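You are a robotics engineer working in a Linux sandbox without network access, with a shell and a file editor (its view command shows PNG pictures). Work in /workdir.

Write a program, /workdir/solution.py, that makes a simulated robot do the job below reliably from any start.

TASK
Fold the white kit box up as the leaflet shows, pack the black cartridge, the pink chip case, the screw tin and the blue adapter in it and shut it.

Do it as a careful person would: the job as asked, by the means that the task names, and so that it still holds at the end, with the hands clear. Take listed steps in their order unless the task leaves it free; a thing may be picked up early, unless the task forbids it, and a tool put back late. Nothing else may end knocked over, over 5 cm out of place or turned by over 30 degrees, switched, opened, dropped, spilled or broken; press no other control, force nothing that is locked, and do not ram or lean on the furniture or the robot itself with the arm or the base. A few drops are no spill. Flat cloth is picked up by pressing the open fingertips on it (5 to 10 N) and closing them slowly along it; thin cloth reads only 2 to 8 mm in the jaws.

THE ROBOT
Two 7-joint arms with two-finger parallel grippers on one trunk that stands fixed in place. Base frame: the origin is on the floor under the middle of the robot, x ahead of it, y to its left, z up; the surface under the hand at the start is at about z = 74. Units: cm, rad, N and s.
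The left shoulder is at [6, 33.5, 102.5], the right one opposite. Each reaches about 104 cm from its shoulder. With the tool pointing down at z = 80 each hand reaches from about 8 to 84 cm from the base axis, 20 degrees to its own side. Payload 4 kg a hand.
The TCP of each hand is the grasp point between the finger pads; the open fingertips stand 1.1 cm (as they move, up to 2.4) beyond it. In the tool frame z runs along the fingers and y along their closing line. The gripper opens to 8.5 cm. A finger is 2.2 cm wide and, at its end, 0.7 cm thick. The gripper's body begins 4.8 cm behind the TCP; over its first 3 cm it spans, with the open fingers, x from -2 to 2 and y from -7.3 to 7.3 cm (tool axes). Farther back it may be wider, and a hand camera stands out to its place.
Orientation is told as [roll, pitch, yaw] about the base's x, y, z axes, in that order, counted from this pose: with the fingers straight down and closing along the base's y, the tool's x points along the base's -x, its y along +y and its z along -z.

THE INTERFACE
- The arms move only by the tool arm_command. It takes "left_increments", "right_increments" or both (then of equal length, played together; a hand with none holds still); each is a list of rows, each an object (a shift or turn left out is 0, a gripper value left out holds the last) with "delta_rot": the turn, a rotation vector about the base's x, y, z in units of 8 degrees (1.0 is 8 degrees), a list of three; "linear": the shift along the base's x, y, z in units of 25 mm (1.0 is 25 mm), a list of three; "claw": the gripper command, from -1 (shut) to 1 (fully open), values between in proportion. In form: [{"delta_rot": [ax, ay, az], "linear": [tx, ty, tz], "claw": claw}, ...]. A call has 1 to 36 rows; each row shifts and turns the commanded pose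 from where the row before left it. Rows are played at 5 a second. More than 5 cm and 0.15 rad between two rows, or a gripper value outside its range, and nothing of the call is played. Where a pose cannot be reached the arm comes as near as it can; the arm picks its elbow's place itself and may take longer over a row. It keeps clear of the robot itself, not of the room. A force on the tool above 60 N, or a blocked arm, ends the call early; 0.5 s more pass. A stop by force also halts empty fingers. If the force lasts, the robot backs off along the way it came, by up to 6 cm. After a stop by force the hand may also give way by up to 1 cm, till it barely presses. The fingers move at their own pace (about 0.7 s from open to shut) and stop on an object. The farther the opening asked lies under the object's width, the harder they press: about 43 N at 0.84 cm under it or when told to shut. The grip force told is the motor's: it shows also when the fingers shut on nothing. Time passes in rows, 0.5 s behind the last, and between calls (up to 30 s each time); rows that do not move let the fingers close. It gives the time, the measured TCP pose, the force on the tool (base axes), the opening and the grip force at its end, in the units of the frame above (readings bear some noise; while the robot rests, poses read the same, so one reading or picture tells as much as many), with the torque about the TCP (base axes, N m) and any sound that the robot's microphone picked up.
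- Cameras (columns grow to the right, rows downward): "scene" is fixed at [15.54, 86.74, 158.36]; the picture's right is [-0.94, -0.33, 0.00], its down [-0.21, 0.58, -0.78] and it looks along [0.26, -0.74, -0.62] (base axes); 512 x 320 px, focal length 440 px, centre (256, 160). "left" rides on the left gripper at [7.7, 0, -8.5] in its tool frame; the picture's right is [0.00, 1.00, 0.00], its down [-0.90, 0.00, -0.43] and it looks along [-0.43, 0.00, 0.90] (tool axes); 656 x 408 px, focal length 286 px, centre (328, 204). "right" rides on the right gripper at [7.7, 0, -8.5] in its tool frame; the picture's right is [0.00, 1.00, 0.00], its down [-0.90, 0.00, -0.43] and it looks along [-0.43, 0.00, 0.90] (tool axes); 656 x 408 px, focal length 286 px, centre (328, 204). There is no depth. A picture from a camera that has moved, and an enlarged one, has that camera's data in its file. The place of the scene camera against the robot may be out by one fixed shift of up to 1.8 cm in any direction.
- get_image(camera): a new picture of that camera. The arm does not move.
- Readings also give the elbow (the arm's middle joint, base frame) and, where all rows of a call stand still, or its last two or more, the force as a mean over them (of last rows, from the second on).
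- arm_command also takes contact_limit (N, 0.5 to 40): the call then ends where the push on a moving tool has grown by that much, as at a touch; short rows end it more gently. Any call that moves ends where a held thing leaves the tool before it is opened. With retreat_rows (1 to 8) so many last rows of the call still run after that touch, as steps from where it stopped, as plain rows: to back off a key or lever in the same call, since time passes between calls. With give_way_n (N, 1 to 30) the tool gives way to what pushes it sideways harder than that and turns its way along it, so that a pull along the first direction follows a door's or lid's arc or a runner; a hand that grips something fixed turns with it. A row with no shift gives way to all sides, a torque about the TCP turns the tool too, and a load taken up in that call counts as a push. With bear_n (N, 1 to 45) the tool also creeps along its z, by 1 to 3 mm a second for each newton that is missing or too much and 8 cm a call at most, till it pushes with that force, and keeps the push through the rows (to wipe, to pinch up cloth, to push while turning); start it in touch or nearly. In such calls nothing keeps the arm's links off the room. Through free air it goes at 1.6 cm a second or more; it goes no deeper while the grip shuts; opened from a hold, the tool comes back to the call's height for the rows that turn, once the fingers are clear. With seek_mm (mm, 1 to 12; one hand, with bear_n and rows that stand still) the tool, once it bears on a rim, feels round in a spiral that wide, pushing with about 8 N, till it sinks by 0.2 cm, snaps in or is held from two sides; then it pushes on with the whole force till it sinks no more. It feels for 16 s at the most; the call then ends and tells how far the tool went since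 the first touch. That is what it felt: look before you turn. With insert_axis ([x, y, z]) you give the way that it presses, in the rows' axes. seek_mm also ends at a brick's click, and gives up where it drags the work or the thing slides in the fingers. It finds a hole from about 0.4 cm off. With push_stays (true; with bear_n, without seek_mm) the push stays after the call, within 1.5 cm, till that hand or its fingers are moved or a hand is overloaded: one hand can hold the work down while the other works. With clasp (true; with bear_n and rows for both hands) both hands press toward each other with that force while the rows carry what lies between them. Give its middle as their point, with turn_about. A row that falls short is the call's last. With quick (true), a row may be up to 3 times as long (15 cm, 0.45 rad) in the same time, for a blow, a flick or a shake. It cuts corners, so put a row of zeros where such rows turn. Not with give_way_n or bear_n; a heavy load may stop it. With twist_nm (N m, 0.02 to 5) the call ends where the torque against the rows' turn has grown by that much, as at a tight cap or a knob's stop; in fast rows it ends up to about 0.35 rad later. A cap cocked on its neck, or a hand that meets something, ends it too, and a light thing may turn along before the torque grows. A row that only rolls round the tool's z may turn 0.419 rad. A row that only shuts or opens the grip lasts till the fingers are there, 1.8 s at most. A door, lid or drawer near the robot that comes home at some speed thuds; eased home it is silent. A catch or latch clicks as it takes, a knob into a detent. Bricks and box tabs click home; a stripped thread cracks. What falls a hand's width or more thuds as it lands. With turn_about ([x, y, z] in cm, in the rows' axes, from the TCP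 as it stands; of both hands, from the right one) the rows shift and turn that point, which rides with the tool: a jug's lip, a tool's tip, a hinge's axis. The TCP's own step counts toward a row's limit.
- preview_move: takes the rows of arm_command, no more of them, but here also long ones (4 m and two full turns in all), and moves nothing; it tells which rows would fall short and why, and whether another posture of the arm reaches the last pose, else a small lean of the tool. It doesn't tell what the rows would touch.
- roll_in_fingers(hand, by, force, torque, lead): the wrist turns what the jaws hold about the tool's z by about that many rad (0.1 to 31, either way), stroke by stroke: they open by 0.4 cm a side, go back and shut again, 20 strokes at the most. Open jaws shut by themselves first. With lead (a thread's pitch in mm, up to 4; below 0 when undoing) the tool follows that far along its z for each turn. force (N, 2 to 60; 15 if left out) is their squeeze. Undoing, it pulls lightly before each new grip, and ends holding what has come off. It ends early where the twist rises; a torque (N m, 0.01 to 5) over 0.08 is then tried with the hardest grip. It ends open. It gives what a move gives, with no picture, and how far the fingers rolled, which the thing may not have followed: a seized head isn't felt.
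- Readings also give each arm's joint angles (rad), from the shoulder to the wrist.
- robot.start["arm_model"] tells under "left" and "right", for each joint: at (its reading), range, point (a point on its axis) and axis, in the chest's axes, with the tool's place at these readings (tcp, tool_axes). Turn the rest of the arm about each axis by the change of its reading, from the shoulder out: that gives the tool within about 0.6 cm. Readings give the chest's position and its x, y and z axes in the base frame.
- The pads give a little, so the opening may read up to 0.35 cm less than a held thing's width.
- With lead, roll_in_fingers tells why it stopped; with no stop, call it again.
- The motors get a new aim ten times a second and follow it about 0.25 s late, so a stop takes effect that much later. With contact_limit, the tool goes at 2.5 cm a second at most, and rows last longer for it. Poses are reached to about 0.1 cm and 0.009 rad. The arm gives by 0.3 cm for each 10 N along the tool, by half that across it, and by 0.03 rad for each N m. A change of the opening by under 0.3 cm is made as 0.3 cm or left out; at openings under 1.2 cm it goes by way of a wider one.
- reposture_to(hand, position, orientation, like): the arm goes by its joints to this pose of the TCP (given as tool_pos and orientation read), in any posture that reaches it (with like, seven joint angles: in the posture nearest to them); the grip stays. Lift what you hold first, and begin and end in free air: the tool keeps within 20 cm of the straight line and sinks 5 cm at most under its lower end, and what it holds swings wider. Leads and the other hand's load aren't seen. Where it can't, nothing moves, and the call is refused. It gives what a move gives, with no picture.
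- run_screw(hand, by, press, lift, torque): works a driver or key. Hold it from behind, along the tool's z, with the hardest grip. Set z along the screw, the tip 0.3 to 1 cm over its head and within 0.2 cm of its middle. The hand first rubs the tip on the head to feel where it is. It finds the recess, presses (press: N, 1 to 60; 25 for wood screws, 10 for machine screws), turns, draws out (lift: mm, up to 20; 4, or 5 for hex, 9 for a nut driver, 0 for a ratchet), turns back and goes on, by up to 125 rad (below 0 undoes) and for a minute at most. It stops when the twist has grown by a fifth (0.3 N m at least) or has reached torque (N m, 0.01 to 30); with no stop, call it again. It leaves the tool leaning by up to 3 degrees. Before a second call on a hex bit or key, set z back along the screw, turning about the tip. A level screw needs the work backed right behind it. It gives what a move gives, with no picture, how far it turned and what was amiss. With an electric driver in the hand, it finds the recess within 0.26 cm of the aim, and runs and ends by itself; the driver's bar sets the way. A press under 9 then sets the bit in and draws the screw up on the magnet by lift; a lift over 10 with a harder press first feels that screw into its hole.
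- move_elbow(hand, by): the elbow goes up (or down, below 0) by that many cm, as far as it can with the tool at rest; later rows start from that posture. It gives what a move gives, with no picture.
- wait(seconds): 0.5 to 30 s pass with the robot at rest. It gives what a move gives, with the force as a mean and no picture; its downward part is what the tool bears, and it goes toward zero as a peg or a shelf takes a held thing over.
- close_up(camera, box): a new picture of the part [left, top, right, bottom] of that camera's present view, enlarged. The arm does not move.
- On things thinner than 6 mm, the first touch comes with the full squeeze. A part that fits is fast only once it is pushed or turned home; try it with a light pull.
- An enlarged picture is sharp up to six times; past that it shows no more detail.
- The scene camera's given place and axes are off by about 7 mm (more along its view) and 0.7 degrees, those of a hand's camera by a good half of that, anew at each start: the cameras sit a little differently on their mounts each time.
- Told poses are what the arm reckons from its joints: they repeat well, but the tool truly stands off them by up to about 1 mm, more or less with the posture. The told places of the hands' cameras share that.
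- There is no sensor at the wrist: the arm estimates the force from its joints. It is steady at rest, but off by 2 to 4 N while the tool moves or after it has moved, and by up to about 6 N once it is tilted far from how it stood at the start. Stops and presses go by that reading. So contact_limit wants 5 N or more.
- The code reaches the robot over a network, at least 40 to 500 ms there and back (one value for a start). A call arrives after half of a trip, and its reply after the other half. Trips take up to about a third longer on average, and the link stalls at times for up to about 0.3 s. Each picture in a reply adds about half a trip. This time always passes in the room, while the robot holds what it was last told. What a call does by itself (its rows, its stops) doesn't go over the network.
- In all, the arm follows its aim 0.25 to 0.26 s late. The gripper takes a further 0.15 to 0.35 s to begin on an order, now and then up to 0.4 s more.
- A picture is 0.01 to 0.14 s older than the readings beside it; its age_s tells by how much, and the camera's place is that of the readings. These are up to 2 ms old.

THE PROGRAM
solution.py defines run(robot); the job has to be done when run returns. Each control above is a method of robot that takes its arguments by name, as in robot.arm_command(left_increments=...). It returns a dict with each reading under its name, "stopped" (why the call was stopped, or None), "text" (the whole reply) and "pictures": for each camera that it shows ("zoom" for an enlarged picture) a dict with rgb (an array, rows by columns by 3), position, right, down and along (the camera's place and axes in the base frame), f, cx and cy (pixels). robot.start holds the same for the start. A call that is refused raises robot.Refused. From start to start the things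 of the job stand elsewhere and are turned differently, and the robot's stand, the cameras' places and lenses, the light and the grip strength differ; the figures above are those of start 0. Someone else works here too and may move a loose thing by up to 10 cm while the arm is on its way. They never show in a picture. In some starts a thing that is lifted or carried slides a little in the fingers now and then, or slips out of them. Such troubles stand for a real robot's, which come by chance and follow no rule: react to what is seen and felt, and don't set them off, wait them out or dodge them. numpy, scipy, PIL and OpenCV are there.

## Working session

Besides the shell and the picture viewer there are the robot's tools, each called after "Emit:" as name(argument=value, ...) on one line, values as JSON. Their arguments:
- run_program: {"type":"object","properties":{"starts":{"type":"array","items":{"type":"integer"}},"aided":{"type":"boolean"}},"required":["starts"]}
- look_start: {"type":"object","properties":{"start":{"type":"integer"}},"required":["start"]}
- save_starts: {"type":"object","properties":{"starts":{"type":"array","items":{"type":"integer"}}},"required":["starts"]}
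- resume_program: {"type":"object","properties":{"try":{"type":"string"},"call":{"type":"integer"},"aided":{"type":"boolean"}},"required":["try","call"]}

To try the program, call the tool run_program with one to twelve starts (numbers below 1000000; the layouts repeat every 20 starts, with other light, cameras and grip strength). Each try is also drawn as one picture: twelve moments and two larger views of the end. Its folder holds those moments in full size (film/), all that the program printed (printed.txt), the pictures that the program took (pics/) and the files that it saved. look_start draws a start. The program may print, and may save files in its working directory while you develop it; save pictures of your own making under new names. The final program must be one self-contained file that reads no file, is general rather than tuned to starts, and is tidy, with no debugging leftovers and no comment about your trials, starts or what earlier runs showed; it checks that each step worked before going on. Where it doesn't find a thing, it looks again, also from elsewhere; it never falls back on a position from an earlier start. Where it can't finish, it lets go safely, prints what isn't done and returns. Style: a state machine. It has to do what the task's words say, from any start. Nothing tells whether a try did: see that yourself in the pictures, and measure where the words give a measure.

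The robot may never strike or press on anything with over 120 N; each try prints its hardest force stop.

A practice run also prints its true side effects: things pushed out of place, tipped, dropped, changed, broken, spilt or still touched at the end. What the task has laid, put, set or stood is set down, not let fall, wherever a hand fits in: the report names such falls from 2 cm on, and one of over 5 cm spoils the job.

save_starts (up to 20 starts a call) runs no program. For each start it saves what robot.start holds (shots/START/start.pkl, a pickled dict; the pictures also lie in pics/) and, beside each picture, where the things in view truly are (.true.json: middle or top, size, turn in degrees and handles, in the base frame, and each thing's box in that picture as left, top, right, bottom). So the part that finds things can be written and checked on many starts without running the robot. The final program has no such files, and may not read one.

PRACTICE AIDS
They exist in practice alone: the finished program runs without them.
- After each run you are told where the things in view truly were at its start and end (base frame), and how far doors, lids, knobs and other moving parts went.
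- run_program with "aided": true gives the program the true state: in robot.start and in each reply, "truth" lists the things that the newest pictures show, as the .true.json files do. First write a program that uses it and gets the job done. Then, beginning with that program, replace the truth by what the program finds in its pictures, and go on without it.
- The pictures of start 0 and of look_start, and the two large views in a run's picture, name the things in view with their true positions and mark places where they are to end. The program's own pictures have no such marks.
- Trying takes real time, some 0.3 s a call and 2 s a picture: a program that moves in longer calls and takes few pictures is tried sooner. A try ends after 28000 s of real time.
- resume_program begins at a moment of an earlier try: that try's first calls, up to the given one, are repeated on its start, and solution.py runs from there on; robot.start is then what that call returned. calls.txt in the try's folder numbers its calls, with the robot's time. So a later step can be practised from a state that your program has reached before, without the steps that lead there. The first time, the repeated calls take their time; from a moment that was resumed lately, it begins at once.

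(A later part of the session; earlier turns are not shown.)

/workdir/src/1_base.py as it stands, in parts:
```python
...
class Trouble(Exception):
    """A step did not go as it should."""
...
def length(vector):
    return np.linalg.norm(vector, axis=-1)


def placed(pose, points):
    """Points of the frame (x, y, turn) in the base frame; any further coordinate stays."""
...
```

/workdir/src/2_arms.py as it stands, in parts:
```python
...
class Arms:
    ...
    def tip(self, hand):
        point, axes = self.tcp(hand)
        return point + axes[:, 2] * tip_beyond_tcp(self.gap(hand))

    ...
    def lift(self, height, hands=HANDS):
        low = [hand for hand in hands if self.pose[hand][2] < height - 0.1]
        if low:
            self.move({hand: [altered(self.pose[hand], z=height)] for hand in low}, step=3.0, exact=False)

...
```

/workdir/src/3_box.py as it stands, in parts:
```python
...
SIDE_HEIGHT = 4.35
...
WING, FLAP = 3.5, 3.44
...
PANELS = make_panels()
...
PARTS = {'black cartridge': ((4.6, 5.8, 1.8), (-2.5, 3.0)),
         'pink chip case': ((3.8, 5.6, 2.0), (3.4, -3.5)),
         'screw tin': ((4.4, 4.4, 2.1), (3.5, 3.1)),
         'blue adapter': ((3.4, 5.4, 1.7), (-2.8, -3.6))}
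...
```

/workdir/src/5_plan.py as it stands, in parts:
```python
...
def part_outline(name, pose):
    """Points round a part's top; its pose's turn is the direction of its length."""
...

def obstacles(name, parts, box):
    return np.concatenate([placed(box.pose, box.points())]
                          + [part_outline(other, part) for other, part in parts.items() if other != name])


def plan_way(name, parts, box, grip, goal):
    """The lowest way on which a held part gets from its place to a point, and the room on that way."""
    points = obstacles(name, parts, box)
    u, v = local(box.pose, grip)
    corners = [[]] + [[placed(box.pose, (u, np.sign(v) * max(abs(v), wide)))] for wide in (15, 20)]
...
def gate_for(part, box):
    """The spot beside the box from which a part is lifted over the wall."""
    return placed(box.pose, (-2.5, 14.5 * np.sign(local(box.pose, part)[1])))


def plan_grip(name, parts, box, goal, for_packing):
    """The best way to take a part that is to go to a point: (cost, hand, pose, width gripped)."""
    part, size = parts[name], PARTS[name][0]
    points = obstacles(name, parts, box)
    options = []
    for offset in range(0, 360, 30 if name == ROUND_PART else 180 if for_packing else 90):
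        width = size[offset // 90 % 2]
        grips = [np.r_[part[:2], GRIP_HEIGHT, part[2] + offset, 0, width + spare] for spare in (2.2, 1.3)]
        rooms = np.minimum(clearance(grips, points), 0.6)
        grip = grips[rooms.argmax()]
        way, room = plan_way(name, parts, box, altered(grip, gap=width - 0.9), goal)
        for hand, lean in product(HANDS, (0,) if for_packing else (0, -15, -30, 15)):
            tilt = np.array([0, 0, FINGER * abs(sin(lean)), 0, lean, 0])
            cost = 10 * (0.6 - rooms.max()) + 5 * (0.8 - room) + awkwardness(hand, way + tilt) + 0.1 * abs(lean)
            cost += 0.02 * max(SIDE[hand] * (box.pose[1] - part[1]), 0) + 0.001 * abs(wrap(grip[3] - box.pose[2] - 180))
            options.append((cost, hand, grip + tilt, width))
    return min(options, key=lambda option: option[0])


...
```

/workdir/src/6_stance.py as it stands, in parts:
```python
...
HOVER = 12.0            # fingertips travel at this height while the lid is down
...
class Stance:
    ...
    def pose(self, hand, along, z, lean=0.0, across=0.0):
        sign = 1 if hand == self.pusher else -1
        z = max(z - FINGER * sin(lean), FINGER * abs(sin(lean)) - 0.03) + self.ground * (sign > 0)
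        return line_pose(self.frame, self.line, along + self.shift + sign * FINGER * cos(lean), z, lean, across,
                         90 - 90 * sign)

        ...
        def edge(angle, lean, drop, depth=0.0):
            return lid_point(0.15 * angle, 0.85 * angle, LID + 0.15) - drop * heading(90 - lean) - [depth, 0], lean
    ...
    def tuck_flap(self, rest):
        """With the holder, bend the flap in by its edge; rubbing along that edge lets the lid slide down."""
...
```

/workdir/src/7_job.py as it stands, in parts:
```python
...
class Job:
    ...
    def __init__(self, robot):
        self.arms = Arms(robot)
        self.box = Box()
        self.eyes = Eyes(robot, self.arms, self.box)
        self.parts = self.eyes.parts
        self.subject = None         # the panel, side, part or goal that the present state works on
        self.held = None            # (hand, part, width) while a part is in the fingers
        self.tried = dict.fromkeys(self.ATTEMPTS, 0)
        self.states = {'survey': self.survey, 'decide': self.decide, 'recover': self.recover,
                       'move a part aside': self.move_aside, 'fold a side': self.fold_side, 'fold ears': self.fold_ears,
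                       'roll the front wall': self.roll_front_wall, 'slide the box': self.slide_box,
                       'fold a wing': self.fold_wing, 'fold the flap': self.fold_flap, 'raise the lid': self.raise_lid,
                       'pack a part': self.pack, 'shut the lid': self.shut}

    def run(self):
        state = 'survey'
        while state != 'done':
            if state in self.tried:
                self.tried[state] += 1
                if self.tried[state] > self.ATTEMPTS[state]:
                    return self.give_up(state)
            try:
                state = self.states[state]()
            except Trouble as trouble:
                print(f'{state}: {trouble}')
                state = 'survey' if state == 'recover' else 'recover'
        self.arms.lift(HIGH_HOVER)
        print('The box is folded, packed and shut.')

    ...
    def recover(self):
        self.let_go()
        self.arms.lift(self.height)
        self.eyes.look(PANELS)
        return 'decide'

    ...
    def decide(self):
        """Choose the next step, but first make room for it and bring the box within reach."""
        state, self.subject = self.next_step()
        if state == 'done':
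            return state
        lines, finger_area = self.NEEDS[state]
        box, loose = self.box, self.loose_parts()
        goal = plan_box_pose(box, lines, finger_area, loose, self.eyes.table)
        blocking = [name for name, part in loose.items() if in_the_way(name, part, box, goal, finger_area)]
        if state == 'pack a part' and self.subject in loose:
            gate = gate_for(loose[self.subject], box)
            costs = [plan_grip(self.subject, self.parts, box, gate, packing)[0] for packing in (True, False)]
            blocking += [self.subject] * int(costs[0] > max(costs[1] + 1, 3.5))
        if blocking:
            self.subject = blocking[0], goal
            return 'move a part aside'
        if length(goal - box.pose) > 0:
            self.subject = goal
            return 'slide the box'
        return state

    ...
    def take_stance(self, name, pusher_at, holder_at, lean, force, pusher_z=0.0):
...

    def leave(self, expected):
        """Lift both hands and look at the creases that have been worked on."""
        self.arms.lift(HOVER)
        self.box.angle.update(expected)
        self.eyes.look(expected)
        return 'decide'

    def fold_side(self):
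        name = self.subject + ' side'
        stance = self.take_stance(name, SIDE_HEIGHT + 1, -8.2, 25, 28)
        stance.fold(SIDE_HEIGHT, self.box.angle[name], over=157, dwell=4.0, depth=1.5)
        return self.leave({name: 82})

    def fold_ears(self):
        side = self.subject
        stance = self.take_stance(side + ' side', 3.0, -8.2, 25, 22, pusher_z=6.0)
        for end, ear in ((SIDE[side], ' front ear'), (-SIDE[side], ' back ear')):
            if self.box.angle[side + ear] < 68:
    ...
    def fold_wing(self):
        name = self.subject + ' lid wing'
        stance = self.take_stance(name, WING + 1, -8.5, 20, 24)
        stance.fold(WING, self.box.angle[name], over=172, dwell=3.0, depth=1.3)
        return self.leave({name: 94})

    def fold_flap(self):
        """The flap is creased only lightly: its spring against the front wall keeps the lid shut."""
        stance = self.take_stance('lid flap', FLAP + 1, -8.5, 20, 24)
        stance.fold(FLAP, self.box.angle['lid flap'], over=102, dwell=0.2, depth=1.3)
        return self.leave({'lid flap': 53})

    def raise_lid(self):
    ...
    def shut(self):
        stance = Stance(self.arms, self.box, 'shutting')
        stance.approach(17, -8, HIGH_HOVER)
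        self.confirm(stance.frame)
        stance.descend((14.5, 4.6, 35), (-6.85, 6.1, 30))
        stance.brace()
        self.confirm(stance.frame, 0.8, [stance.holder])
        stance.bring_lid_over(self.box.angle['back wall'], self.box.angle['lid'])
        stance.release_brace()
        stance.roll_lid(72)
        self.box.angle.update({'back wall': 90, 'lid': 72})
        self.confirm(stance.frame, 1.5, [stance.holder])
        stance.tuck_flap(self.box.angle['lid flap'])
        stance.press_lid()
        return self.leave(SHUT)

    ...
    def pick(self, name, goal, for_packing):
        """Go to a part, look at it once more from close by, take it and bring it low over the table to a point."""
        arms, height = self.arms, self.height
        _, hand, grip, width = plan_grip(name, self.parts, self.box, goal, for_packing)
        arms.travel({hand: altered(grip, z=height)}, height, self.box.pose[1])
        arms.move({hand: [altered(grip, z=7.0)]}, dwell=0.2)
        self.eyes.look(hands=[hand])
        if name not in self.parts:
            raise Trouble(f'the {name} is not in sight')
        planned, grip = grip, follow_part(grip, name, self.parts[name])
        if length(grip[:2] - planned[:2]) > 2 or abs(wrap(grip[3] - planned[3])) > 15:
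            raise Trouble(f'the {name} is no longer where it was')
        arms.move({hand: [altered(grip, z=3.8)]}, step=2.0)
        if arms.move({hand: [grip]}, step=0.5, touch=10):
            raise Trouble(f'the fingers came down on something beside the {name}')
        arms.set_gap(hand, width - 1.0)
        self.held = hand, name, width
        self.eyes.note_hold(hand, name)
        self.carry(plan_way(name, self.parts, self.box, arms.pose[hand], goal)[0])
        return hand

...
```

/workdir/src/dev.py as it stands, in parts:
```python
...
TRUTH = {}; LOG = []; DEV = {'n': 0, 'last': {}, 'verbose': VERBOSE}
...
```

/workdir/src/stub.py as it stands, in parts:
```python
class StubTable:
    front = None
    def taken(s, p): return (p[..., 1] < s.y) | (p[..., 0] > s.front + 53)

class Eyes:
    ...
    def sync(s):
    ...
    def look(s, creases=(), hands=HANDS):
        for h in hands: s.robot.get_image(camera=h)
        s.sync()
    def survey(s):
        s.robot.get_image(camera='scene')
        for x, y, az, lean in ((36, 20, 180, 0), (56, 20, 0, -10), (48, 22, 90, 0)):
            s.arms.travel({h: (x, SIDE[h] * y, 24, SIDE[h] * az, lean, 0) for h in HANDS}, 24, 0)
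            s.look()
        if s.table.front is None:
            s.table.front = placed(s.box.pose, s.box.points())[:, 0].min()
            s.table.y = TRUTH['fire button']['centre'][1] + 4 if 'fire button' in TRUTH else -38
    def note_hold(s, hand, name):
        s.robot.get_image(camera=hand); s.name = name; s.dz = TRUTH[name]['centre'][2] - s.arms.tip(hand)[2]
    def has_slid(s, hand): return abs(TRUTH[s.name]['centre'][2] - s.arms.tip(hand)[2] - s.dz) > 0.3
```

View /workdir/v/b.png

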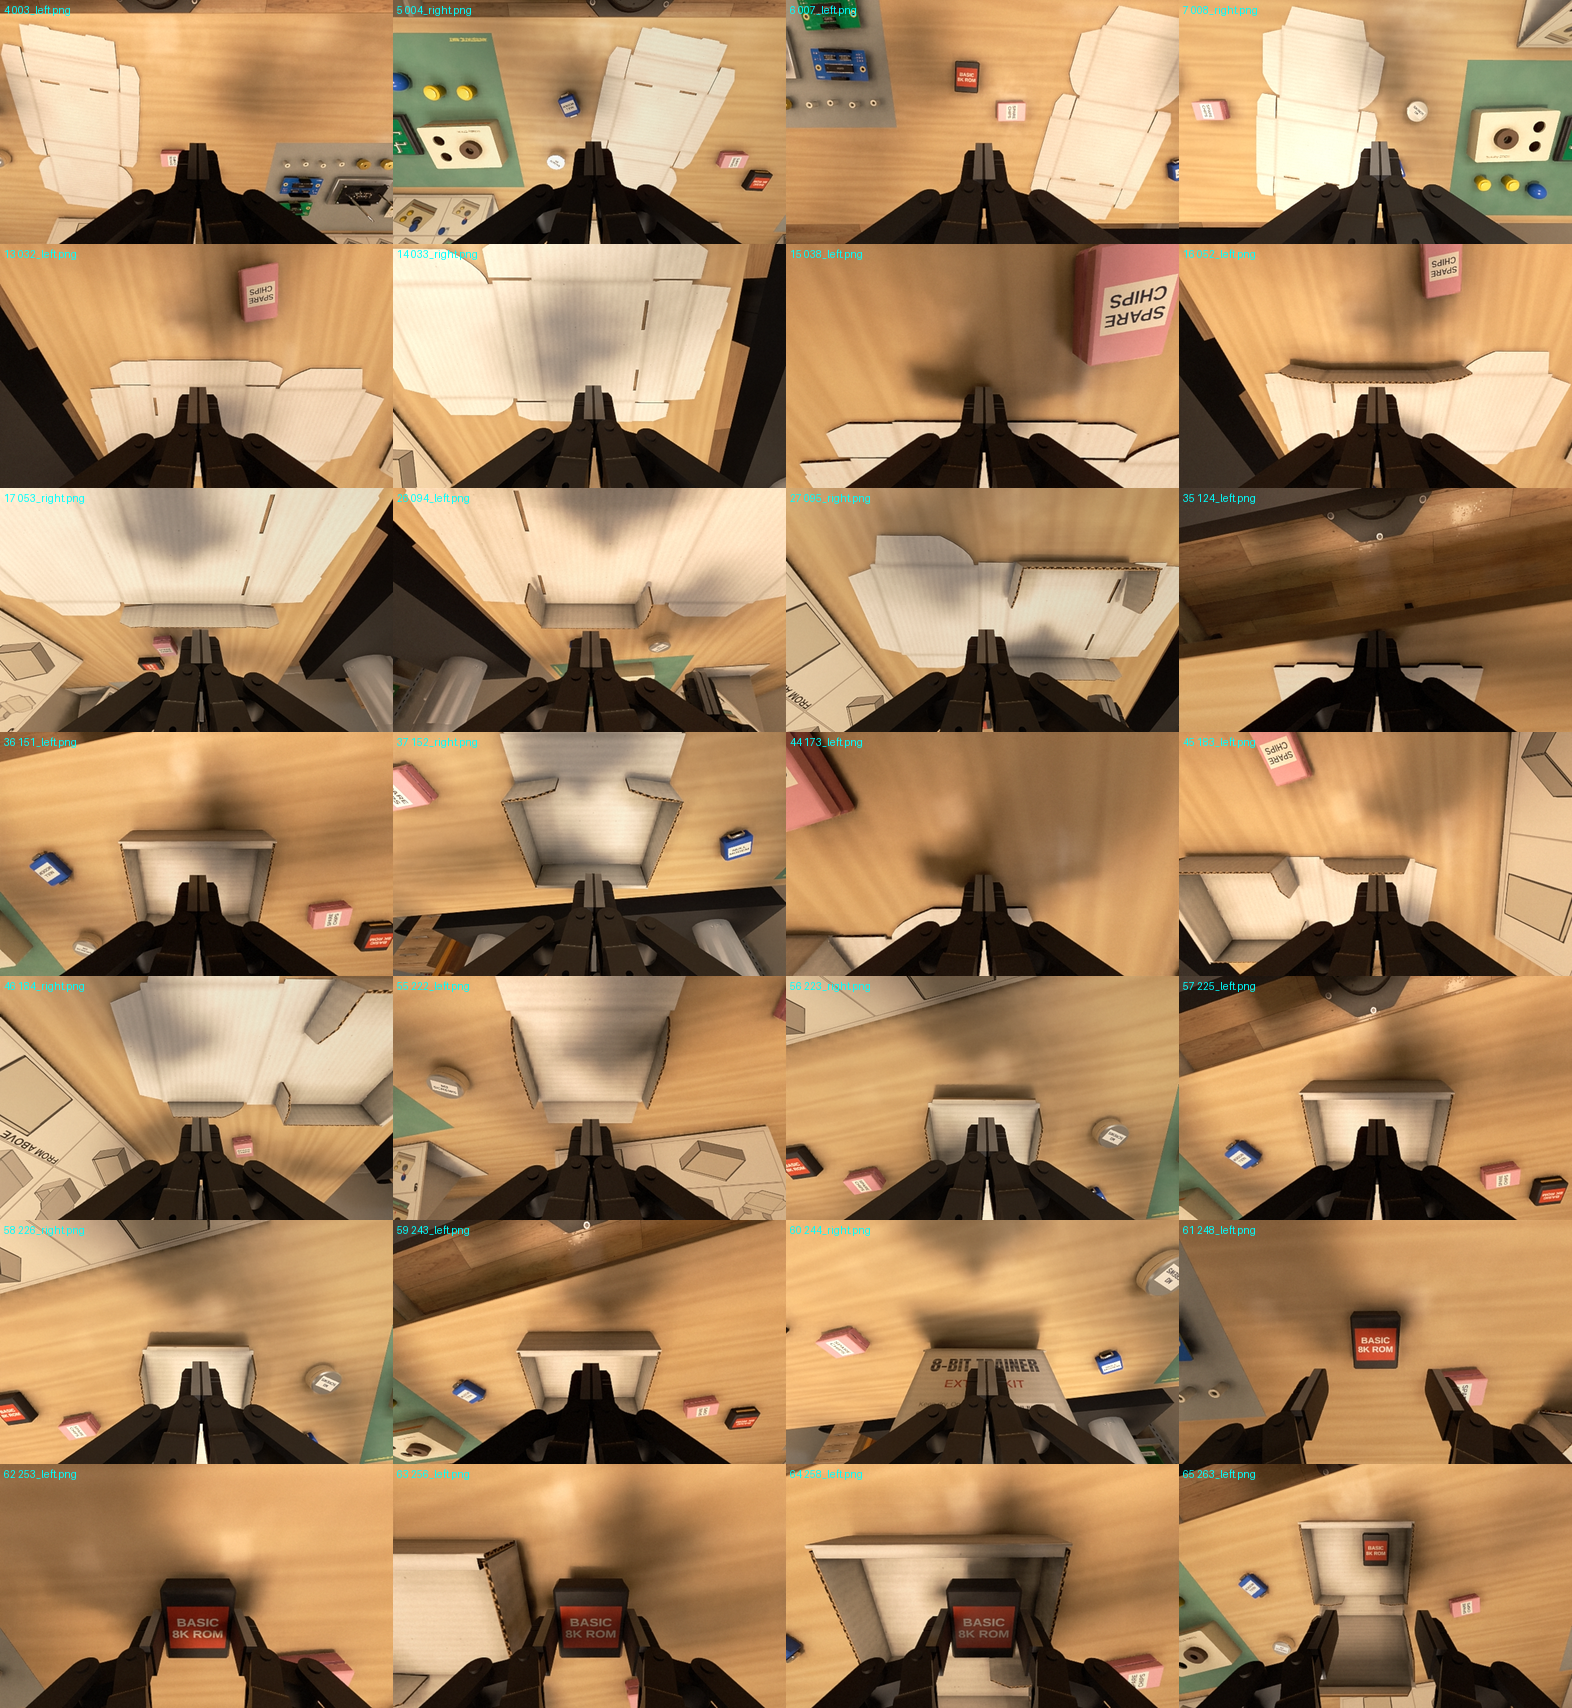

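View /workdir/v/a.png

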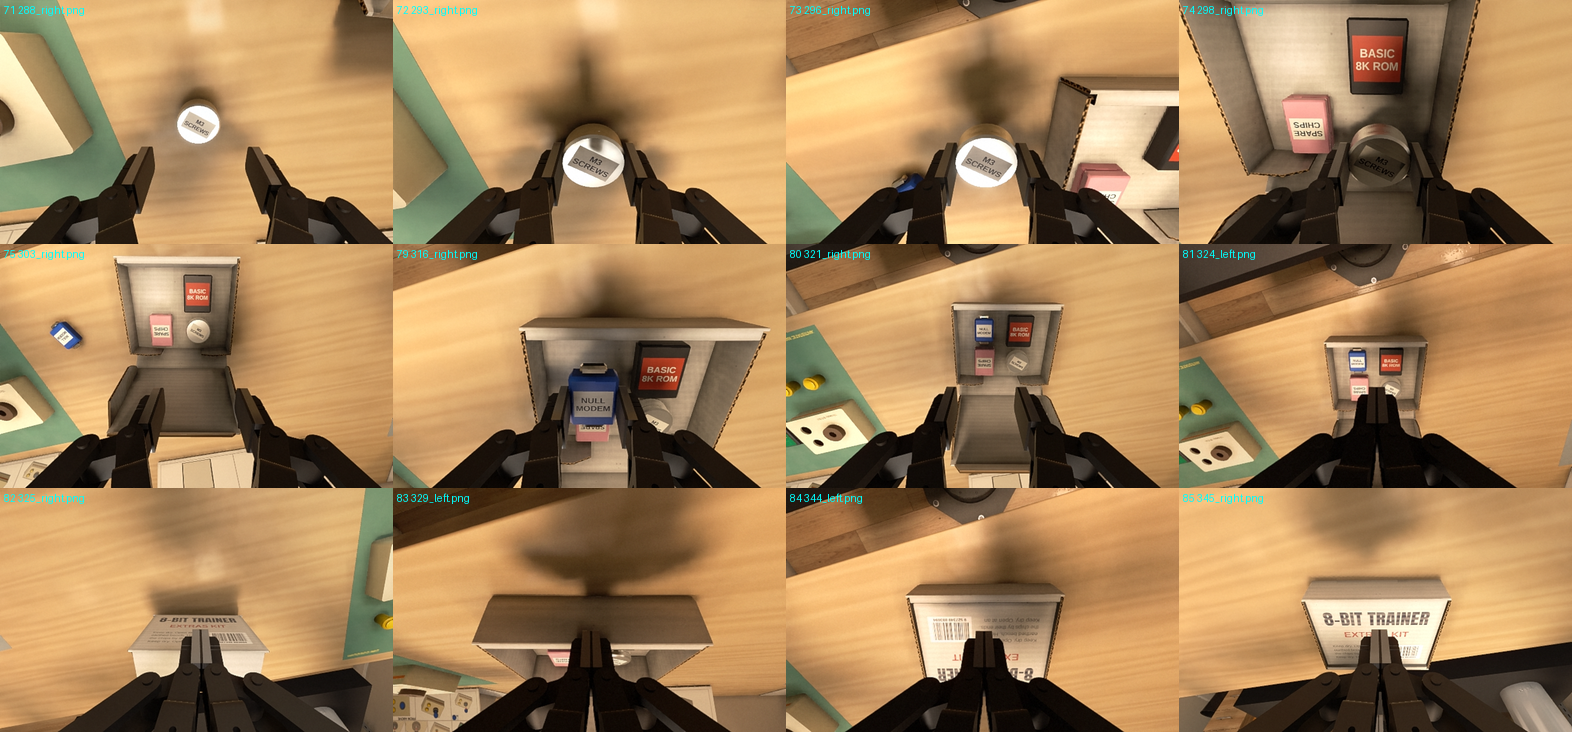

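```bash
cd /workdir; python3 - <<'E'
import re
def sub(f,a,b,n=1):
    s=open(f).read(); assert s.count(a)>=1,(f,a); 
    if n==1: assert s.count(a)==1,(f,a,s.count(a))
    open(f,'w').write(s.replace(a,b))
P='src/5_plan.py'; J='src/7_job.py'; S='src/stub.py'
sub(P,'''def obstacles(name, parts, box):
    return np.concatenate([placed(box.pose, box.points())]
                          + [part_outline(other, part) for other, part in parts.items() if other != name])


def plan_way(name, parts, box, grip, goal):
    """The lowest way on which a held part gets from its place to a point, and the room on that way."""
    points = obstacles(name, parts, box)
''','''def obstacles(name, parts, box, table):
    """Points on all that stands near a part or the box, but for that part."""
    near = np.minimum(length(table.things[:, :2] - parts[name][:2]), length(table.things[:, :2] - box.pose[:2])) < 25
    return np.concatenate([placed(box.pose, box.points()), table.things[near]]
                          + [part_outline(other, part) for other, part in parts.items() if other != name])


def plan_way(name, points, box, grip, goal):
    """The lowest way between these points on which a held part gets to a goal, and the room on that way."""
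''')
sub(P,'''def plan_grip(name, parts, box, goal, for_packing):''','''def plan_grip(name, part, points, box, goal, for_packing):''')
sub(P,'''    part, size = parts[name], PARTS[name][0]
    points = obstacles(name, parts, box)
    options = []''','''    size, options = PARTS[name][0], []''')
sub(P,'plan_way(name, parts, box, altered','plan_way(name, points, box, altered')
sub(J,'''            gate = gate_for(loose[self.subject], box)
            costs = [plan_grip(self.subject, self.parts, box, gate, packing)[0] for packing in (True, False)]''',
'''            part, points = loose[self.subject], obstacles(self.subject, self.parts, box, self.eyes.table)
            costs = [plan_grip(self.subject, part, points, box, gate_for(part, box), packing)[0] for packing in (True, False)]''')
sub(J,'''        _, hand, grip, width = plan_grip(name, self.parts, self.box, goal, for_packing)
''','''        points = obstacles(name, self.parts, self.box, self.eyes.table)
        _, hand, grip, width = plan_grip(name, self.parts[name], points, self.box, goal, for_packing)
''')
sub(J,'''        if name not in self.parts:
            raise Trouble(f'the {name} is not in sight')
        planned''','''        if name not in self.eyes.in_sight:
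            raise Trouble(f'the {name} is not in sight')
        planned''')
sub(J,'plan_way(name, self.parts, self.box, arms.pose[hand], goal)','plan_way(name, points, self.box, arms.pose[hand], goal)')
sub(J,'''        self.eyes.note_hold(hand, name)
''','''        if length(self.eyes.note_hold(hand, name) - grip[:2]) > 0.7:
            raise Trouble(f'the {name} is not gripped by its middle')
''')
sub(J,'''        self.tried = dict.fromkeys(self.ATTEMPTS, 0)
''','''        self.tried = dict.fromkeys([*self.ATTEMPTS, *PANELS], 0)
''')
sub(J,'''            if state in self.tried:
''','''            if state in self.ATTEMPTS:
''')
sub(J,'''    def leave(self, expected):
        """Lift both hands and look at the creases that have been worked on."""
        self.arms.lift(HOVER)
        self.box.angle.update(expected)
        self.eyes.look(expected)
        return 'decide'

    def fold_side(self):
        name = self.subject + ' side'
        stance = self.take_stance(name, SIDE_HEIGHT + 1, -8.2, 25, 28)
        stance.fold(SIDE_HEIGHT, self.box.angle[name], over=157, dwell=4.0, depth=1.5)
        return self.leave({name: 82})
''','''    def leave(self, expected):
        """Lift both hands and look at the creases that have been worked on."""
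        self.arms.lift(HOVER)
        self.eyes.look(expected)
        return 'decide'

    def fold(self, name, size, holder, depth, over, dwell, rest):
        """Fold a panel at the blank's rim; each new attempt presses harder against its edge."""
        stance = self.take_stance(name, size + 1, *holder)
        depth += 0.25 * min(self.tried[name], 2)
        self.tried[name] += 1
        stance.fold(size, self.box.angle[name], over, dwell, depth)
        return self.leave({name: rest})

    def fold_side(self):
        return self.fold(self.subject + ' side', SIDE_HEIGHT, (-8.2, 25, 28), depth=1.5, over=157, dwell=4.0, rest=82)
''')
sub(J,'''        name = self.subject + ' lid wing'
        stance = self.take_stance(name, WING + 1, -8.5, 20, 24)
        stance.fold(WING, self.box.angle[name], over=172, dwell=3.0, depth=1.3)
        return self.leave({name: 94})
''','''        return self.fold(self.subject + ' lid wing', WING, (-8.5, 20, 24), depth=1.3, over=172, dwell=3.0, rest=94)
''')
sub(J,'''        stance = self.take_stance('lid flap', FLAP + 1, -8.5, 20, 24)
        stance.fold(FLAP, self.box.angle['lid flap'], over=102, dwell=0.2, depth=1.3)
        return self.leave({'lid flap': 53})
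''','''        return self.fold('lid flap', FLAP, (-8.5, 20, 24), depth=1.3, over=102, dwell=0.2, rest=52)
''')
sub(J,'''        stance.tuck_flap(self.box.angle['lid flap'])
''','''        stance.tuck_flap(self.box.angle['lid flap'])
        self.eyes.look({'lid': 83, 'lid flap': 95})
''')
sub(J,'self.eyes.look(PANELS)','self.eyes.look(dict(self.box.angle))')
sub(S,'''    front = None
''','''    front = None
    things = np.zeros((0, 3))
''')
sub(S,"for x, y, az, lean in ((36, 20, 180, 0), (56, 20, 0, -10), (48, 22, 90, 0)):","for x, y, az, lean in ((36, 20, 180, 0), (60, 16, 180, -5), (48, 22, 90, 0), (56, 20, 0, -10)):")
sub(S,"        s.sync()\n","        s.sync(); s.in_sight = set(PARTS)\n")
sub(S,"s.dz = TRUTH[name]['centre'][2] - s.arms.tip(hand)[2]\n","s.dz = TRUTH[name]['centre'][2] - s.arms.tip(hand)[2]\n        return np.array(TRUTH[name]['centre'][:2])\n")
E
V=0 ./build stub; cat v/dry.py | head -40
```

```text
"kinematic dry run: checks code paths only"
import sys; sys.path.insert(0,'.')
from solution import *
import solution
from maps import truth
np.set_printoptions(precision=1,suppress=True,linewidth=200)
import time
for n in range(20):
    t=truth(n); b=t['white kit box']; box=Box(); box.pose=np.array([*b['centre'][:2],b['yaw']+90.]); parts={k:np.array([*t[k]['centre'][:2],t[k]['yaw']+90.]) for k in PARTS if k in t}
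    tb=StubTable(); tb.front=placed(box.pose,box.points())[:,0].min(); tb.y=t['fire button']['centre'][1]+4 if 'fire button' in t else -38
    o=f'{n} {box.pose}'; t0=time.time()
    for state,ang in (('fold a side',{}),('roll the front wall',{'left side':80,'right side':80,'left front ear':82,'right front ear':82,'left back ear':82,'right back ear':82}),('fold a wing',LOCKED),('fold the flap',{'left lid wing':94,'right lid wing':94}),('pack a part',{'lid flap':53,'back wall':47,'lid':36})):
        box.angle.update(ang); lines,fa=Job.NEEDS[state]
        for it in range(5):
            goal=plan_box_pose(box,lines,fa,parts,tb) if lines else box.pose
            bl=[k for k,p in parts.items() if in_the_way(k,p,box,goal,fa)]
            if bl:
                k=bl[0]; sp=plan_parking(k,parts,tb,box,goal); c=plan_grip(k,parts,box,sp,False); o+=f' | park {k[:4]} {sp-parts[k][:2]} c{c[0]:.1f}'; parts[k][:2]=sp
            elif length(goal-box.pose)>0:
                h,p,g=plan_slide(box,goal); o+=f' | {state[:9]} slide {goal} {h[0]} {awkwardness(h,p):.1f}'; box.pose=goal
            else: break
    for k in PARTS:
        if k in parts:
            c=plan_grip(k,parts,box,gate_for(parts[k],box),True); sl=plan_slot(k,parts,box); parts[k]=np.r_[placed(box.pose,sl),box.pose[2]]; o+=f' {c[1][0]}{c[0]:.1f}'+('' if np.allclose(sl,PARTS[k][1]) else f'{sl}')
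    print(o,'%.1fs'%(time.time()-t0))
```

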